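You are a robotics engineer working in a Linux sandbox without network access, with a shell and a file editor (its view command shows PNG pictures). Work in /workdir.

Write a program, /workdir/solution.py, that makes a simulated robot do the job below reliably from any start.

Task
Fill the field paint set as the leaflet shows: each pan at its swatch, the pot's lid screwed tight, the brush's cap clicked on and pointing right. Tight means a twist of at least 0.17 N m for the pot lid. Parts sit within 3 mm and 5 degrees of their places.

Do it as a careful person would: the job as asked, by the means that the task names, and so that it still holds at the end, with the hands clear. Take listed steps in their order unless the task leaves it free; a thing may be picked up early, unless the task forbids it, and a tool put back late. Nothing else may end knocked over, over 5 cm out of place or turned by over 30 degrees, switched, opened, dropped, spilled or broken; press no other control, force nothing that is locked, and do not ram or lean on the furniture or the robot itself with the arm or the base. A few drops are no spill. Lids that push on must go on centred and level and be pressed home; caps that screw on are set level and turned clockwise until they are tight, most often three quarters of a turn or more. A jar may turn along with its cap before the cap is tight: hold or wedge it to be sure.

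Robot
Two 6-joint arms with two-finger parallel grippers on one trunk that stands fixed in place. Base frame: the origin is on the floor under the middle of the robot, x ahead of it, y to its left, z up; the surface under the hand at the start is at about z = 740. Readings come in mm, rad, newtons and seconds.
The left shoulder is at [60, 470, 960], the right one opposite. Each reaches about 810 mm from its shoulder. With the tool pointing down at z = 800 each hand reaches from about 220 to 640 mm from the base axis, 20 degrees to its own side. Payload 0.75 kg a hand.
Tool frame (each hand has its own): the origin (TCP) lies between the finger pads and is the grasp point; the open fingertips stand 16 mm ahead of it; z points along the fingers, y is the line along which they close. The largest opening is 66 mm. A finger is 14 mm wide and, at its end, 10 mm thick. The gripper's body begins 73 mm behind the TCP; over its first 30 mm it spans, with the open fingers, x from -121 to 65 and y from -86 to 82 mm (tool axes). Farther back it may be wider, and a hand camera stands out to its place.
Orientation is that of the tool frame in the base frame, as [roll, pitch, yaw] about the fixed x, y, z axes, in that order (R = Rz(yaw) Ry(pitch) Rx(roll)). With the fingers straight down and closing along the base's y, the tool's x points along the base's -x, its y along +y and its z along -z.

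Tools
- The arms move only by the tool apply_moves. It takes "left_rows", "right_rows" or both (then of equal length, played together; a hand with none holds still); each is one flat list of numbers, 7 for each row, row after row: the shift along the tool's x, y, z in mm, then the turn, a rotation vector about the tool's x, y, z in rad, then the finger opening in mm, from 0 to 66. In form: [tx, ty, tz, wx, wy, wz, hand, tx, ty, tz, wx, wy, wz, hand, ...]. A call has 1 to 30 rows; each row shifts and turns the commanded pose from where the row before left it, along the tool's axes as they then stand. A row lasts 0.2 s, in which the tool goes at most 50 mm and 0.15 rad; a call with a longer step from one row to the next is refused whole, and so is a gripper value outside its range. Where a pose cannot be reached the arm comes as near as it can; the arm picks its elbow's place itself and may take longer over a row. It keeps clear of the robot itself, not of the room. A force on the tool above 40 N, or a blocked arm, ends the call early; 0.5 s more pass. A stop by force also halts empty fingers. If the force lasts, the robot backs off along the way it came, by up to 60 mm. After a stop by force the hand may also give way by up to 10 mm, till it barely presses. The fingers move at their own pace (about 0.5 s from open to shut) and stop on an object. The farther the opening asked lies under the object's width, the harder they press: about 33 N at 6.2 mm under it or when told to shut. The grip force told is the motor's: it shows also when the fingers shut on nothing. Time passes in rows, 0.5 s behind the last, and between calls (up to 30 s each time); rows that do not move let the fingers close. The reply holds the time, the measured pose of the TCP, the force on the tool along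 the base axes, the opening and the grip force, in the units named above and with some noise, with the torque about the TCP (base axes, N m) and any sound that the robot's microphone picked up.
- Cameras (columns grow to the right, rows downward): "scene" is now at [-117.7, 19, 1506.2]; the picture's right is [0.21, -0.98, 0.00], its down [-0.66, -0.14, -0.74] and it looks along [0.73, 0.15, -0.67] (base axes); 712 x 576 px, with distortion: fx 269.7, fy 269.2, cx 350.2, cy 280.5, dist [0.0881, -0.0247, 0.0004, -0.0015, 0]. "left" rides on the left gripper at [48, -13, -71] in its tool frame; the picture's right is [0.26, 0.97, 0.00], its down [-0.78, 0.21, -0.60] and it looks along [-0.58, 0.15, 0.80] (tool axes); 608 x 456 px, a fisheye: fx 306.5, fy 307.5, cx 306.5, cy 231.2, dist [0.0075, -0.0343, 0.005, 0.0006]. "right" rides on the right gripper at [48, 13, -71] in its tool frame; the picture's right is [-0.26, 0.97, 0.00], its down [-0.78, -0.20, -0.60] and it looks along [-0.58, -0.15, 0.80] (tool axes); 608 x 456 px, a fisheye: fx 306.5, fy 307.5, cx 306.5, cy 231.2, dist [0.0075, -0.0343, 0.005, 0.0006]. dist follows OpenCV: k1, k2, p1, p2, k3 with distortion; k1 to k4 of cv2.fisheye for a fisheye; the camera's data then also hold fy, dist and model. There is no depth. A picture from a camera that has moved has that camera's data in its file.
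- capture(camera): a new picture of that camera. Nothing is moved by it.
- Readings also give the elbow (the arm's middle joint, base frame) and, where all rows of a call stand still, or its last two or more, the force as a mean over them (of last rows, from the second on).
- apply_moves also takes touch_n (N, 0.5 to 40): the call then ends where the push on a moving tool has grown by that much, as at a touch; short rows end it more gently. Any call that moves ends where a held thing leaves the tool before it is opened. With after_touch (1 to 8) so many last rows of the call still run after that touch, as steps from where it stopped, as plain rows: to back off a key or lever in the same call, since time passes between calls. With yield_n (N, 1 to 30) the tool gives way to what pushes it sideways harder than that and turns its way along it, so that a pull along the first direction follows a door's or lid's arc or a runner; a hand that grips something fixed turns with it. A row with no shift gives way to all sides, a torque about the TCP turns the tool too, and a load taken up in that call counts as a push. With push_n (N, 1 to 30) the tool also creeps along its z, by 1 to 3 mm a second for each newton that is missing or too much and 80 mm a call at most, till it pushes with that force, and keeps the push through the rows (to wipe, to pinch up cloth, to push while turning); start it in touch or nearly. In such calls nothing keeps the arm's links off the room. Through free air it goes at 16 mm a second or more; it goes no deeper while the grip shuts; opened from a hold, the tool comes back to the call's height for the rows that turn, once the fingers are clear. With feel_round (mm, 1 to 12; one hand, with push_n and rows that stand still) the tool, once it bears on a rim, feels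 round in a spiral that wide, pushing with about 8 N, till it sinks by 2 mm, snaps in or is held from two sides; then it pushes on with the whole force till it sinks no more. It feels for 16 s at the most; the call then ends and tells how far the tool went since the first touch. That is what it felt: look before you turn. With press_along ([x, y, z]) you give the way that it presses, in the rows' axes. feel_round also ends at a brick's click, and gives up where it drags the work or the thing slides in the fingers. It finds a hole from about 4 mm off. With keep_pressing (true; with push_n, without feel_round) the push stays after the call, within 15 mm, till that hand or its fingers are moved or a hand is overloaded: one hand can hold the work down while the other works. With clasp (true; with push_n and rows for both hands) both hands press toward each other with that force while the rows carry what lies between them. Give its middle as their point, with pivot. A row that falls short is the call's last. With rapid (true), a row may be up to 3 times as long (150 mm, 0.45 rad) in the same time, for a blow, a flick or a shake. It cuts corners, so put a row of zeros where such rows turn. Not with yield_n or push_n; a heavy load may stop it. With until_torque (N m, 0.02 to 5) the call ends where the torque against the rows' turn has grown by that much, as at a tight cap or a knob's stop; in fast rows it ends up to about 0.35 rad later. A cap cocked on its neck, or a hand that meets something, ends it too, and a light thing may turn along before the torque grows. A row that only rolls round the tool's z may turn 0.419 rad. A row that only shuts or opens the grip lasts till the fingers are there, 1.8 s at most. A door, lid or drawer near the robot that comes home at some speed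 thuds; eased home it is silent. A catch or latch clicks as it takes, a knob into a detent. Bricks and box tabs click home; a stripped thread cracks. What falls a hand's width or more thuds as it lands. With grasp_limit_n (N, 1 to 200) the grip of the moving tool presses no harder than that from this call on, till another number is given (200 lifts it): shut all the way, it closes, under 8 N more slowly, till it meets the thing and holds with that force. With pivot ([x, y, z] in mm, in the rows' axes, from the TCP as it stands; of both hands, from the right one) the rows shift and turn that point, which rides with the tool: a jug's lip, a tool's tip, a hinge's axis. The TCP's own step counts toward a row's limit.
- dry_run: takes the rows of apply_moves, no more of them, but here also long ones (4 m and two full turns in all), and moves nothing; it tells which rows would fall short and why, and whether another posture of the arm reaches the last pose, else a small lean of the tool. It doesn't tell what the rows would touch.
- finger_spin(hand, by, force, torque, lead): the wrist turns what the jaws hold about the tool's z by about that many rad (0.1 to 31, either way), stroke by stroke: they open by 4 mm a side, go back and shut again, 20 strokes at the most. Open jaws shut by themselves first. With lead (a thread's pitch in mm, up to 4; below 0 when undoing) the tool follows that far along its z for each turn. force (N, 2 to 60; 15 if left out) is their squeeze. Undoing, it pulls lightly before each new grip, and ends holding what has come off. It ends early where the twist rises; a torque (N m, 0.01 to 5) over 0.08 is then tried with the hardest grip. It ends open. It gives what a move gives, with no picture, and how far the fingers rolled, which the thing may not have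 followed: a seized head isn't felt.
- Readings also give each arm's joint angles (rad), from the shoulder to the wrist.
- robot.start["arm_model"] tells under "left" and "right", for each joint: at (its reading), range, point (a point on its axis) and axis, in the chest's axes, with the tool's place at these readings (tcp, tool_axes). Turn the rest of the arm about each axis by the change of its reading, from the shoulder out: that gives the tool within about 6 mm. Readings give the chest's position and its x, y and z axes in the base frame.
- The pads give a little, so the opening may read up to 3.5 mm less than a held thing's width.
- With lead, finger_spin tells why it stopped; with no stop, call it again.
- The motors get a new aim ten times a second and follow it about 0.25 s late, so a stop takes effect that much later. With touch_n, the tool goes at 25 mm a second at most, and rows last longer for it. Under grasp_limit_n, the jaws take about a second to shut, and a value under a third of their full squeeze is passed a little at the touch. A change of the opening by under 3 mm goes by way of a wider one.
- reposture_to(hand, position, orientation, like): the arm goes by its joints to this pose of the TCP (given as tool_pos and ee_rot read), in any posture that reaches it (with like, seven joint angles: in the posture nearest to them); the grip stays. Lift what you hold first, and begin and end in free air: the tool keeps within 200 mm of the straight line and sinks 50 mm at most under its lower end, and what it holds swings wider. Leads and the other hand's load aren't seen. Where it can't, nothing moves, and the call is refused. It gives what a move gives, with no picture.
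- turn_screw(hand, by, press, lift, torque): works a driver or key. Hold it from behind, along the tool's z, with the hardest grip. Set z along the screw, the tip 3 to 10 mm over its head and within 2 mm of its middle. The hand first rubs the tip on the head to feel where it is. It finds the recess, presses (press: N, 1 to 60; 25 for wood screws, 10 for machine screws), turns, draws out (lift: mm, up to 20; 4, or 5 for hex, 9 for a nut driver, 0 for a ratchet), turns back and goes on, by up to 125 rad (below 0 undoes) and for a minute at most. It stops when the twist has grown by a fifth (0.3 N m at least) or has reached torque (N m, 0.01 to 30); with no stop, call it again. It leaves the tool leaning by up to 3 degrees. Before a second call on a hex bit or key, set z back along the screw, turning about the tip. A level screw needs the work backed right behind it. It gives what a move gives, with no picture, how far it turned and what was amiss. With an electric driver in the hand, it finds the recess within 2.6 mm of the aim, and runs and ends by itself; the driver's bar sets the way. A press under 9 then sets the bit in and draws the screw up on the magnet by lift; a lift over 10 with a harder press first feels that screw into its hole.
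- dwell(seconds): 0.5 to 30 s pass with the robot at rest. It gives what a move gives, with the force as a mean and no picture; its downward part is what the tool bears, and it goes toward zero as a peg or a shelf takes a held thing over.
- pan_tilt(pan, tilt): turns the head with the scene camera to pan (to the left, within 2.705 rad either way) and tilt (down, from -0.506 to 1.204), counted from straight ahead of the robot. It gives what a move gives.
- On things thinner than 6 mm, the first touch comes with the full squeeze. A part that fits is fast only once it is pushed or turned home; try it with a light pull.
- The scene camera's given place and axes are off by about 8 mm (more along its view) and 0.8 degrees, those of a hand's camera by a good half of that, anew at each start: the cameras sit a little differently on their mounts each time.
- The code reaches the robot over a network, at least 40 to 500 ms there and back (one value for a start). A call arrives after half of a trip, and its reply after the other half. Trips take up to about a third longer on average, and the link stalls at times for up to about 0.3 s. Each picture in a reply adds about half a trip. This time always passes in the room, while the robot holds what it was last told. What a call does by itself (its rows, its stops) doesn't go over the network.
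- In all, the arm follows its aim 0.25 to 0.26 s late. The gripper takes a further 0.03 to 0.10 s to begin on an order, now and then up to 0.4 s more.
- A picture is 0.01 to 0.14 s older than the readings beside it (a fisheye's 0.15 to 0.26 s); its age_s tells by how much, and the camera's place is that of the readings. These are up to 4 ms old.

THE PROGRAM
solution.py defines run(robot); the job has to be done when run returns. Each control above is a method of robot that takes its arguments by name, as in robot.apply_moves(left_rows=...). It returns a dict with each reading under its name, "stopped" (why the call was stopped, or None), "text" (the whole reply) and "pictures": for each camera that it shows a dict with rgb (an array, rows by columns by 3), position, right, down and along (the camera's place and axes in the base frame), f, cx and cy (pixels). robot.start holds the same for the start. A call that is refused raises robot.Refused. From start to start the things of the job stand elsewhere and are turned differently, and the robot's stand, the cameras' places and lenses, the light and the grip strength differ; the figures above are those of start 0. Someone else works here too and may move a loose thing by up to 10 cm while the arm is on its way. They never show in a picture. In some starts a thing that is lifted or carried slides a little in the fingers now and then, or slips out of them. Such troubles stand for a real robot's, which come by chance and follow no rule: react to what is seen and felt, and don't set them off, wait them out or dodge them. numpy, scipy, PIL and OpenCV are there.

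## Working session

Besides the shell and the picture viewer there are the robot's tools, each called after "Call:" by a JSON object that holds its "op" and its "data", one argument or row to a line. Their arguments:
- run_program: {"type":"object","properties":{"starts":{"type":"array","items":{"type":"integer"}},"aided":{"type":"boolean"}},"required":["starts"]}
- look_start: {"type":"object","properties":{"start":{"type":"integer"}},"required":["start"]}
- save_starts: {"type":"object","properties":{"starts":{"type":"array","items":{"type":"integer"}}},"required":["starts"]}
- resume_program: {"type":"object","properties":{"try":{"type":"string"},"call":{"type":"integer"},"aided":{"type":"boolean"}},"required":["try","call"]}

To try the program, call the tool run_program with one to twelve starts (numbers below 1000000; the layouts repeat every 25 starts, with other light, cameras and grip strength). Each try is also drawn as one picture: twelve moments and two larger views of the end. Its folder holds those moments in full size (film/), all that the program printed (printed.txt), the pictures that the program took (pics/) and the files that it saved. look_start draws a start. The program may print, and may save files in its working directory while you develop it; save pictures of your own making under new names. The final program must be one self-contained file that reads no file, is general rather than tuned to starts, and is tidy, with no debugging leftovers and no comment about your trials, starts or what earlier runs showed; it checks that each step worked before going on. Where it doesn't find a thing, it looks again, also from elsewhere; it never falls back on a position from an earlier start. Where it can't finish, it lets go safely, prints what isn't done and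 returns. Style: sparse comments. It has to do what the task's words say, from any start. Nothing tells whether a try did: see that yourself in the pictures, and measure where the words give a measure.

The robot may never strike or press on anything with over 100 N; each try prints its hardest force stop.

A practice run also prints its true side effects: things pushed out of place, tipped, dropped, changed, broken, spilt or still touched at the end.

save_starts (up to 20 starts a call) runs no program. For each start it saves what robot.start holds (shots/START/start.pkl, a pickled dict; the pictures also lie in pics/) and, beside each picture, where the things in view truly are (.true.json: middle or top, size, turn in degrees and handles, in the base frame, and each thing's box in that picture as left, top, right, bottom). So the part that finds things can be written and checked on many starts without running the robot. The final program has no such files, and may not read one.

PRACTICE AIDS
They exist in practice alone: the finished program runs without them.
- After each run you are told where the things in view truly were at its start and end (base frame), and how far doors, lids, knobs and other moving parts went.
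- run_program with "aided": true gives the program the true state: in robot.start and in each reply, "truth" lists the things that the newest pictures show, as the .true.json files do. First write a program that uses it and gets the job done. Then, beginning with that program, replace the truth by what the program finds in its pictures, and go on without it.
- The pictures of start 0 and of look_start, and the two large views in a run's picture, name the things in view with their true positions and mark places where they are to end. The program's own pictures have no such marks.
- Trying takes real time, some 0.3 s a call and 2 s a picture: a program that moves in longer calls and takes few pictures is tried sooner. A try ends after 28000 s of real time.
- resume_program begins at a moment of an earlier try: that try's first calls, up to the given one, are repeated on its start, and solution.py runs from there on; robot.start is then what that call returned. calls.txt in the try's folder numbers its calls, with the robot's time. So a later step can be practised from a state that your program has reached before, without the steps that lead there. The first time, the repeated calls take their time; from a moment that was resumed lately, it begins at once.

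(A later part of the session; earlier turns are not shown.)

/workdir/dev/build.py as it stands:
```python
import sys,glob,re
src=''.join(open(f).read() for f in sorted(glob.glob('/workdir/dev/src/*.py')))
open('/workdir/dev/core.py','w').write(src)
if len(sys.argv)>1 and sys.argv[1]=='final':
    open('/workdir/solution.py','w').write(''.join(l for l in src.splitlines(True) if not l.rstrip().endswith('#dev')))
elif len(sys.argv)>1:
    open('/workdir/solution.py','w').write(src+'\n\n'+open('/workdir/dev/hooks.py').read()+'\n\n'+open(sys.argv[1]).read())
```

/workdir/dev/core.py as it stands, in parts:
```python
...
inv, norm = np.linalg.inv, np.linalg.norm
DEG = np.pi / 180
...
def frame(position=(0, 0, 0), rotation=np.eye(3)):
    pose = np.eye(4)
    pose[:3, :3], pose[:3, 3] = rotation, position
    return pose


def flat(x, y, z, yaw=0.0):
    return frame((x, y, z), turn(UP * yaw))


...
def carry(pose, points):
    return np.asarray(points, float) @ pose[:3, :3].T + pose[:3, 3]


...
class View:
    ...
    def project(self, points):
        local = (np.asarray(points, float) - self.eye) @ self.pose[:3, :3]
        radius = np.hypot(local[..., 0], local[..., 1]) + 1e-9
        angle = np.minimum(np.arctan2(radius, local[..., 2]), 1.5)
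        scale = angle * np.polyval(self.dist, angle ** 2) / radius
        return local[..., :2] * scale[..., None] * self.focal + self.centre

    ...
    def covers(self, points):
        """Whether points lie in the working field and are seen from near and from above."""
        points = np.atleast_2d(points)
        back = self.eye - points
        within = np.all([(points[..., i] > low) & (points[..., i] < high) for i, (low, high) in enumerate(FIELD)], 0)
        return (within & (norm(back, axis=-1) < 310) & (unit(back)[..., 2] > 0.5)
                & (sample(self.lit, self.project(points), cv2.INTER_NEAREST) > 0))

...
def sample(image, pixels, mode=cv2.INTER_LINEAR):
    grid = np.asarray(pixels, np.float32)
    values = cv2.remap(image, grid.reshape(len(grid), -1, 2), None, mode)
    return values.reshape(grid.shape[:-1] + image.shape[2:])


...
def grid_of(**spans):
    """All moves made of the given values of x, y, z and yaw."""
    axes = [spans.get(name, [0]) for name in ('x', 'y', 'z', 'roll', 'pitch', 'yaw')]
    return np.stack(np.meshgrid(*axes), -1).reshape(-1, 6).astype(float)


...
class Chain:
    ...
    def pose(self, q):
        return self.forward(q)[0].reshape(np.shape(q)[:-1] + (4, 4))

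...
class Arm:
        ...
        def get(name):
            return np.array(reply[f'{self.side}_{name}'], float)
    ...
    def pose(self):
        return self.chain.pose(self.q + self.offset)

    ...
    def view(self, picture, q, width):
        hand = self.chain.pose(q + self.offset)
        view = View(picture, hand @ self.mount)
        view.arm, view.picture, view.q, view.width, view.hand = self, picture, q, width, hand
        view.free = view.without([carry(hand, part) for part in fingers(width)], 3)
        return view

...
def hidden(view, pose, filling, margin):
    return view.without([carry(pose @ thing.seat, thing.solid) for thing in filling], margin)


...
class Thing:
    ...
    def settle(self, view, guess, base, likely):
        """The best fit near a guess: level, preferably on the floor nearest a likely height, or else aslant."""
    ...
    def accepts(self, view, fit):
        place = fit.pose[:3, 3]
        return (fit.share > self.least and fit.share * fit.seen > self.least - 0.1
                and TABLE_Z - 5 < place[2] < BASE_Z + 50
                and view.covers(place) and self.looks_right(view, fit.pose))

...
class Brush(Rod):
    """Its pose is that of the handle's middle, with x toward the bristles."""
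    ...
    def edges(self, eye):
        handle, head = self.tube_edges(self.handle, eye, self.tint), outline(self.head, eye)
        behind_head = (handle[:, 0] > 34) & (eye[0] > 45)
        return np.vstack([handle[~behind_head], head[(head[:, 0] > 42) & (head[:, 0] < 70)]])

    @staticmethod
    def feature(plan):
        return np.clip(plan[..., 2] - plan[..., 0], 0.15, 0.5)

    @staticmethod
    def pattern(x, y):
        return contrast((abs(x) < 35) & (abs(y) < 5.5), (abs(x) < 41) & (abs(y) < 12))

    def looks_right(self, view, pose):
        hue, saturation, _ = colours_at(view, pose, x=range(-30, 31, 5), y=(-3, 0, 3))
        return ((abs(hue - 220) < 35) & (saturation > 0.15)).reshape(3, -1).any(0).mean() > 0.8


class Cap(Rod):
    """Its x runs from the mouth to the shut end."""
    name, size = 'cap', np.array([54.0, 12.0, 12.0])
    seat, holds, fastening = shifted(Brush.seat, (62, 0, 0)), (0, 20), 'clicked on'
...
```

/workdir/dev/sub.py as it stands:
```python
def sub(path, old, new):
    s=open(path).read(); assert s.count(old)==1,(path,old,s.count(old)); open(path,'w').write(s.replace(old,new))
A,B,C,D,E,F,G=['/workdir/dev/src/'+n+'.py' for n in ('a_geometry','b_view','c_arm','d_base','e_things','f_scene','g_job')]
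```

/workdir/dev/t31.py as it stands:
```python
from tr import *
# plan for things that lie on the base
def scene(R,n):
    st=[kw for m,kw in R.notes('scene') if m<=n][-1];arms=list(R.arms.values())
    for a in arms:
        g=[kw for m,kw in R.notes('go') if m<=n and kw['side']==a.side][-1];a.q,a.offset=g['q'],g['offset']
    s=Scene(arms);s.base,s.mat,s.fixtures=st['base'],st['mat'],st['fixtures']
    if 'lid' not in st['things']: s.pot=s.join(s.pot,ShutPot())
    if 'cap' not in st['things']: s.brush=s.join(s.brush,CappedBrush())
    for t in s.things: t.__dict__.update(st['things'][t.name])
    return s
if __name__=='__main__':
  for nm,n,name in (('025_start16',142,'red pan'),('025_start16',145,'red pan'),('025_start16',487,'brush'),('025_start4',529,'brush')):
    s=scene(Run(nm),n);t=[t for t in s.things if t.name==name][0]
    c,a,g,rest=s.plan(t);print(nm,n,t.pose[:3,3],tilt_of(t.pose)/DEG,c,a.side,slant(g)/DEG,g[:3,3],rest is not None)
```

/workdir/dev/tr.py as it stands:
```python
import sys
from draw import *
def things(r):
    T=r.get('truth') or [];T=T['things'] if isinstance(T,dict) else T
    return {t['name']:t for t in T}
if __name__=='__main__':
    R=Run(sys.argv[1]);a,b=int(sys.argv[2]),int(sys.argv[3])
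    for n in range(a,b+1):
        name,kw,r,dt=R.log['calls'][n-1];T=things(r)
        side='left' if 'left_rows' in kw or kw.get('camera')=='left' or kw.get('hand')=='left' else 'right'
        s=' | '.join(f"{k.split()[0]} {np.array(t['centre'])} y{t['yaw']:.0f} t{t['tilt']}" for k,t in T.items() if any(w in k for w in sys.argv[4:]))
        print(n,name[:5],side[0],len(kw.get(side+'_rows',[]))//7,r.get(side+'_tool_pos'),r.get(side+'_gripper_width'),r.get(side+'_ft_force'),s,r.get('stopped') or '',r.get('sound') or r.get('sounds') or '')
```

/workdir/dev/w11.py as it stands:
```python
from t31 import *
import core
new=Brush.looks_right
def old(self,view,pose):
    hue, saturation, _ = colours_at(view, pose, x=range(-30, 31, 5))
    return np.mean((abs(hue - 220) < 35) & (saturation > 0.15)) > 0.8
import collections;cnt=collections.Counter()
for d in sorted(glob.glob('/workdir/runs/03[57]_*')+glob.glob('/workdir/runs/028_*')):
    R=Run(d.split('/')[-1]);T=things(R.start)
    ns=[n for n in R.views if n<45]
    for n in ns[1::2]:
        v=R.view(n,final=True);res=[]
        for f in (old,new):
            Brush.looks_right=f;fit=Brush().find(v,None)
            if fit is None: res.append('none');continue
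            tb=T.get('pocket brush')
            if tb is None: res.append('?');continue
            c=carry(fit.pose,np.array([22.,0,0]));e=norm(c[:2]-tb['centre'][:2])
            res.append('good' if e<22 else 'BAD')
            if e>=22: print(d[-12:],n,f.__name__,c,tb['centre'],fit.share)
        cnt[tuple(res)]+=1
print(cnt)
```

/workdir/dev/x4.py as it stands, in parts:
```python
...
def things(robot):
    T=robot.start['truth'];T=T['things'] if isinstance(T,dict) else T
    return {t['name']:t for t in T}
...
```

```bash
cd /workdir/dev; export OMP_NUM_THREADS=1 OPENBLAS_NUM_THREADS=1; grep -n "grid_of" -A6 src/a_geometry.py src/b_view.py | head -24; sed -i "s/fit=Brush().find(v,None)/fit=Brush().find(v,scene(R,50).base)/" w11.py; timeout 570 python3 w11.py
```

```text
src/b_view.py:198:def grid_of(**spans):
src/b_view.py-199-    """All moves made of the given values of x, y, z and yaw."""
src/b_view.py-200-    axes = [spans.get(name, [0]) for name in ('x', 'y', 'z', 'roll', 'pitch', 'yaw')]
src/b_view.py-201-    return np.stack(np.meshgrid(*axes), -1).reshape(-1, 6).astype(float)
028_start100 43 old [343.62 246.85 764.56] [390.0, 241.0, 765.0] 0.7610619469026548
028_start100 43 looks_right [343.62 246.85 764.56] [390.0, 241.0, 765.0] 0.7610619469026548
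035_start111 18 old [334.18 156.98 757.58] [378.0, 149.0, 765.0] 0.9509803921568627
035_start111 18 looks_right [334.18 156.98 757.58] [378.0, 149.0, 765.0] 0.9509803921568627
Counter({('none', 'none'): 165, ('good', 'good'): 38, ('BAD', 'BAD'): 2})
```

```bash
cd /workdir/dev; export OMP_NUM_THREADS=1 OPENBLAS_NUM_THREADS=1; cat > w12.py <<'EOF'
from t31 import *
for f in sorted(glob.glob('/workdir/runs/02[568]*/log.txt')+glob.glob('/workdir/runs/03[457]*/log.txt')):
    nm=f.split('/')[3];R=Run(nm)
    ns=[int(l.split()[0]) for l in open(f) if l.split()[2:4]==['spot','brush']]
    for n in ns[:4]:
        if n not in R.views: continue
        s=scene(R,n);v=R.view(n);th=s.brush
        T=things(R.log['calls'][n-1][2]).get('pocket brush')
        if th.pose is None or T is None: continue
        out=[]
        for yaw in (0,np.pi):
            g=th.settle(v,th.pose@flat(0,0,0,yaw),s.base,th.pose[2,3]-6)
            e=norm(carry(g.pose,np.array([22.,0,0]))[:2]-T['centre'][:2])
            out.append((e<22,g.quality,g.share,g.seen))
        if not out[0][0] or out[0][1]-out[1][1]<0.15 or out[0][3]<0.9: print(nm,n,th.name,*['%s q%.2f s%.2f seen%.2f |'%o for o in out],flush=True)
        else: print('.',end='')
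EOF
timeout 570 python3 w12.py
```

```text
Traceback (most recent call last):
  File "/workdir/dev/w12.py", line 7, in <module>
    s=scene(R,n);v=R.view(n);th=s.brush
                   ~~~~~~^^^
  File "/workdir/dev/draw.py", line 40, in view
    pic=dict(s.log['calls'][n-1][2]['pictures'][kw['side']]);pic['rgb']=cv2.imread(s.files[n])[:,:,::-1]
                                                                                   ~~~~~~~^^^
KeyError: 532
```

```bash
cd /workdir/dev; export OMP_NUM_THREADS=1 OPENBLAS_NUM_THREADS=1; sed -i 's/if n not in R.views: continue/if n not in R.views or n not in R.files: continue/' w12.py; timeout 570 python3 w12.py
```

```text
028_start100 446 brush True q0.90 s0.97 seen1.00 | False q0.81 s0.87 seen0.94 |
028_start103 373 brush True q0.84 s0.96 seen1.00 | False q0.73 s0.80 seen0.98 |
028_start104 454 brush True q0.88 s0.96 seen0.86 | False q0.62 s0.79 seen1.00 |
028_start108 395 brush True q0.82 s0.90 seen1.00 | False q0.80 s0.83 seen0.95 |
028_start113 377 brush True q0.83 s0.93 seen1.00 | False q0.81 s0.86 seen0.90 |
028_start116 442 brush True q0.85 s0.94 seen1.00 | False q0.75 s0.78 seen1.00 |
028_start118 452 brush True q0.88 s0.98 seen1.00 | False q0.78 s0.82 seen0.97 |
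028_start119 346 brush True q0.83 s0.93 seen1.00 | False q0.80 s0.84 seen0.93 |
028_start120 391 brush True q0.87 s0.97 seen1.00 | False q0.74 s0.81 seen0.96 |
028_start121 475 brush True q0.83 s0.94 seen1.00 | False q0.83 s0.86 seen0.92 |
028_start122 435 brush True q0.89 s0.97 seen1.00 | False q0.79 s0.81 seen0.96 |
028_start123 412 brush True q0.83 s0.94 seen1.00 | False q0.78 s0.82 seen0.94 |
034_start104 42 brush True q0.86 s0.96 seen0.89 | False q0.63 s0.68 seen1.00 |
034_start107 43 brush True q0.86 s0.96 seen1.00 | False q0.74 s0.79 seen1.00 |
034_start108 45 brush True q0.81 s0.93 seen1.00 | False q0.80 s0.83 seen0.94 |
034_start111 41 brush True q0.88 s0.97 seen1.00 | False q0.78 s0.80 seen0.97 |
034_start220 37 brush True q0.82 s0.93 seen1.00 | False q0.71 s0.78 seen1.00 |
034_start245 39 brush True q0.87 s0.97 seen1.00 | False q0.74 s0.80 seen1.00 |
035_start104 65 brush True q0.85 s0.96 seen0.88 | False q0.59 s0.72 seen1.00 |
035_start107 87 brush True q0.86 s0.98 seen1.00 | False q0.76 s0.80 seen0.98 |
035_start108 63 brush True q0.82 s0.93 seen1.00 | False q0.79 s0.82 seen0.94 |
035_start111 59 brush True q0.89 s0.97 seen1.00 | False q0.81 s0.85 seen0.96 |
035_start220 70 brush True q0.83 s0.93 seen1.00 | False q0.70 s0.77 seen1.00 |
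035_start220 149 brush True q0.80 s0.93 seen1.00 | False q0.71 s0.81 seen1.00 |
035_start245 59 brush True q0.86 s0.97 seen1.00 | False q0.72 s0.77 seen1.00 |
037_start120 59 brush True q0.86 s0.95 seen1.00 | False q0.74 s0.81 seen0.96 |
037_start123 63 brush True q0.83 s0.95 seen1.00 | False q0.79 s0.84 seen0.92 |
037_start220 57 brush True q0.84 s0.94 seen1.00 | False q0.73 s0.81 seen0.96 |
037_start220 95 brush True q0.75 s0.89 seen1.00 | False q0.69 s0.87 seen1.00 |
037_start245 59 brush True q0.86 s0.96 seen1.00 | False q0.74 s0.78 seen1.00 |
```

```bash
cd /workdir/dev; export OMP_NUM_THREADS=1 OPENBLAS_NUM_THREADS=1; grep -n "class Fit" -A75 src/b_view.py
```

```text
157:class Fit:
158-    """The pose at which a model's edges lie best on a picture, held to a prior by spread."""
159-
160-    def __init__(self, view, model, prior, spread, reaches, free=None, start=None, faint=4.0):
161-        free = view.free if free is None else free
162-        stiffness = np.diag(0.7 / np.square(spread))
163-        self.pose = prior if start is None else start
164-        self.seen = self.share = self.support = self.quality = 0.0
165-        for reach in reaches:
166-            edges = model(carry(inv(self.pose), view.eye))
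167-            seen = sample(free, view.project(carry(self.pose, edges[:, :3])), cv2.INTER_NEAREST) > 0
168-            edges = edges[seen]
169-            if len(edges) < 6:
170-                return
171-            found, across, strength = find_edges(view, edges, self.pose, reach)
172-            trust = np.clip(strength / faint - 0.7, 0, 1)
173-            slope = np.einsum('ni,nij->nj', across, pose_jacobian(view, edges[:, :3], self.pose))
174-            for scale in (reach / 2, reach / 3, reach / 5, reach / 6):
175-                miss = ((found - view.project(carry(self.pose, edges[:, :3]))) * across).sum(1)
176-                weight = trust / (1 + (miss / (scale + 0.2)) ** 2)
177-                back = inv(self.pose) @ prior
178-                normal = slope.T @ (slope * weight[:, None]) + stiffness
179-                step = np.linalg.solve(normal, slope.T @ (weight * miss) + stiffness @ np.r_[back[:3, 3], rotvec(back)])
180-                self.pose = self.pose @ frame(step[:3], turn(step[3:]))
181-        good = (np.abs(miss) < 0.9) & (strength > faint)
182-        self.seen, self.share, self.support = seen.mean(), good.mean(), good.sum()
183-        self.quality = np.mean(trust / (1 + (miss / 0.7) ** 2))
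184-        self.edges, self.good, self.miss, self.found = edges, good, miss, found  #dev
185-
186-
187-def sweep(view, edges, pose, moves, free=None, blur=1.5, cap=12.0):
188-    """Scores small moves of a pose (rows of shift and turn) by the picture's slopes on the edges."""
189-    free = view.free if free is None else free
190-    smooth = cv2.GaussianBlur(view.image, (0, 0), blur)
191-    slopes = [cv2.Sobel(smooth, -1, *order, scale=blur / 4) * free[..., None] for order in ((1, 0), (0, 1))]
192-    pixels, _, across = edge_pixels(view, edges, pose)
193-    grid = pixels[:, None] + np.einsum('nij,mj->nmi', pose_jacobian(view, edges[:, :3], pose), moves)
194-    steps = sum(sample(slopes[i], grid) * across[:, i, None, None] for i in (0, 1))
195-    return np.clip(response(steps, edges[:, None, 6:]), 0, cap).mean(0)
196-
197-
198-def grid_of(**spans):
199-    """All moves made of the given values of x, y, z and yaw."""
200-    axes = [spans.get(name, [0]) for name in ('x', 'y', 'z', 'roll', 'pitch', 'yaw')]
201-    return np.stack(np.meshgrid(*axes), -1).reshape(-1, 6).astype(float)
```

```bash
cd /workdir/dev; export OMP_NUM_THREADS=1 OPENBLAS_NUM_THREADS=1; cat > w13.py <<'EOF'
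from t31 import *
def head(view,pose):
    pixels=view.project(carry(pose,grid_of(x=range(40,68,3),y=(-8,-2,0,2,8))[:,:3]))
    sh=np.log(sample(view.image,pixels)+8).reshape(5,-1,3)
    free=(sample(view.free,pixels,cv2.INTER_NEAREST)>0).reshape(5,-1).all(0)
    d=np.minimum(norm(sh[1:4]-sh[0],axis=2),norm(sh[1:4]-sh[4],axis=2)).max(0)*free
    return np.median(d),np.percentile(d,25),free.mean()
res=[]
for f in sorted(glob.glob('/workdir/runs/028*/log.txt')+glob.glob('/workdir/runs/03[457]*/log.txt')):
    nm=f.split('/')[3];R=Run(nm)
    ns=[int(l.split()[0]) for l in open(f) if l.split()[2:4] in (['spot','brush'],['sits','brush'])][:3]
    B=scene(R,50).base
    for n in [n for n in R.views if n<45]+ns:
        if n not in R.views or n not in R.files: continue
        T=things(R.log['calls'][n-1][2]).get('pocket brush')
        if T is None or abs(T['tilt']-90)>3: continue
        v=R.view(n,final=True);th=Brush()
        for ax in (0,):
            a=(T['yaw']+90)*DEG
            for sgn in (0,):
                p=flat(*T['centre'],a)@frame((-23,0,0))
        if not v.covers(p[:3,3]): continue
        g=th.settle(v,p,B,T['centre'][2]-6)
        if not th.accepts(v,g): continue
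        r=th.settle(v,g.pose@flat(0,0,0,np.pi),B,T['centre'][2]-6)
        res.append((nm,n,norm(v.eye-p[:3,3]),T['centre'][2],*head(v,g.pose),*head(v,r.pose),th.accepts(v,r)))
import pickle;pickle.dump(res,open('w13.pkl','wb'))
A=np.array([r[2:] for r in res],float);print(len(A))
i=np.argsort(A[:,2])[:14];print('lowest true');[print(res[k][:2],A[k]) for k in i]
i=np.argsort(-A[:,5])[:12];print('highest reversed');[print(res[k][:2],A[k]) for k in i]
EOF
timeout 575 python3 w13.py
```

```text
145
lowest true
('028_start100', 43) [232.36 765.     0.     0.     0.     0.02   0.02   1.     1.  ]
('028_start116', 27) [236.22 765.     0.     0.     0.3    0.04   0.03   1.     1.  ]
('034_start104', 42) [131.99 765.     0.     0.     0.4    0.07   0.05   1.     0.  ]
('034_start104', 42) [131.99 765.     0.     0.     0.4    0.07   0.05   1.     0.  ]
('035_start107', 29) [233.18 765.     0.     0.     0.1    0.02   0.01   1.     1.  ]
('034_start245', 18) [249.19 765.     0.     0.     0.3    0.     0.     0.3    1.  ]
('034_start111', 18) [244.03 765.     0.     0.     0.3    0.     0.     0.     1.  ]
('034_start107', 29) [233.46 765.     0.     0.     0.     0.03   0.02   1.     1.  ]
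('035_start245', 18) [249.71 765.     0.     0.     0.3    0.     0.     0.3    1.  ]
('035_start111', 18) [243.68 765.     0.     0.     0.4    0.     0.     0.     1.  ]
('037_start245', 18) [249.4 765.    0.    0.    0.4   0.    0.    0.3   1. ]
('028_start119', 18) [245.78 765.     0.23   0.     0.5    0.     0.     0.2    1.  ]
('028_start123', 18) [254.98 765.     0.37   0.     0.6    0.     0.     0.2    1.  ]
('037_start123', 18) [254.82 765.     0.39   0.     0.6    0.     0.     0.2    1.  ]
highest reversed
('028_start122', 448) [128.   770.     1.23   1.14   1.     0.22   0.19   0.9    1.  ]
('028_start118', 465) [132.25 770.     1.26   1.23   1.     0.2    0.17   0.8    1.  ]
('034_start245', 96) [199.05 770.     0.47   0.46   1.     0.19   0.15   1.     1.  ]
('034_start107', 102) [198.   770.     0.57   0.54   1.     0.18   0.17   1.     1.  ]
('028_start103', 386) [126.   770.     1.3    1.24   1.     0.18   0.04   0.7    1.  ]
('037_start120', 118) [194.62 770.     0.65   0.36   1.     0.17   0.16   1.     1.  ]
('034_start220', 91) [208.33 770.     0.54   0.53   1.     0.17   0.12   1.     1.  ]
('028_start100', 460) [127.19 770.     1.27   1.12   1.     0.15   0.     0.6    1.  ]
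('034_start108', 102) [202.18 770.     0.6    0.47   1.     0.15   0.1    1.     1.  ]
('034_start108', 59) [125.98 770.     1.06   1.     1.     0.13   0.     0.6    1.  ]
('035_start108', 126) [204.56 770.     0.54   0.38   1.     0.12   0.11   1.     1.  ]
('035_start107', 142) [200.53 770.     0.54   0.42   1.     0.12   0.09   1.     1.  ]
```

```bash
cd /workdir/dev; export OMP_NUM_THREADS=1 OPENBLAS_NUM_THREADS=1; cat > ed6.py <<'EOF'
from sub import *
sub(E, """        return np.vstack([handle[~behind_head], head[(head[:, 0] > 42) & (head[:, 0] < 70)]])
""", """        return np.vstack([handle[~behind_head], head[(head[:, 0] > 42) & (head[:, 0] < 70)]])

    @staticmethod
    def head_contrast(view, pose):
        \"\"\"How far the strip where the head should be stands out from both its sides; middling if it is hidden.\"\"\"
        pixels = view.project(carry(pose, grid_of(x=range(40, 68, 3), y=(-8, -2, 0, 2, 8))[:, :3]))
        shades = np.log(sample(view.image, pixels) + 8).reshape(5, -1, 3)
        free = sample(view.free, pixels, cv2.INTER_NEAREST).reshape(5, -1).all(0)
        steps = np.minimum(*(norm(shades[1:4] - side, axis=2) for side in shades[::4])).max(0)
        return np.median(steps[free]) if free.sum() > 2 else 0.33

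    def settle(self, view, guess, base, likely):
        fit = super().settle(view, guess, base, likely)
        back = fit.pose @ flat(0, 0, 0, np.pi)
        if self.head_contrast(view, back) > self.head_contrast(view, fit.pose):
            return super().settle(view, back, base, likely)
        return fit
""")
EOF
python3 ed6.py; python3 build.py; cat > w14.py <<'EOF'
from t31 import *
res=[]
for f in sorted(glob.glob('/workdir/runs/028*/log.txt')+glob.glob('/workdir/runs/03[457]*/log.txt'))[int(sys.argv[1])::2]:
    nm=f.split('/')[3];R=Run(nm)
    ns=[int(l.split()[0]) for l in open(f) if l.split()[2:4] in (['spot','brush'],['sits','brush'])][:3]
    B=scene(R,50).base
    for n in set([n for n in R.views if n<45]+ns):
        if n not in R.views or n not in R.files: continue
        T=things(R.log['calls'][n-1][2]).get('pocket brush')
        if T is None or abs(T['tilt']-90)>3: continue
        v=R.view(n,final=True);th=Brush()
        p=flat(*T['centre'],(T['yaw']+90)*DEG)@frame((-23,0,0))
        if not v.covers(p[:3,3]): continue
        for yaw in (0,np.pi):
            g=th.settle(v,p@flat(0,0,0,yaw),B,T['centre'][2]-6)
            if not th.accepts(v,g): continue
            right=g.pose[:3,0]@p[:3,0]>0
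            c=th.head_contrast(v,g.pose),th.head_contrast(v,g.pose@flat(0,0,0,np.pi))
            res.append(right)
            if not right or c[0]-c[1]<0.15: print(nm,n,'dist %.0f'%norm(v.eye-p[:3,3]),right,np.array(c),flush=True)
print(len(res),sum(res))
EOF
(timeout 560 python3 w14.py 0 > o1.txt & timeout 560 python3 w14.py 1 > o2.txt; wait); cat o1.txt o2.txt
```

```text
144 144
155 155
```

```bash
cd /workdir/dev; python3 build.py final; python3 lint.py; rm -rf src_038; cp -r src src_038; cp ../solution.py final_038.py
```

```text
unused ['run', 'album', '_']
undefined []
calibrate {'album'}
long []
2156 lines
```

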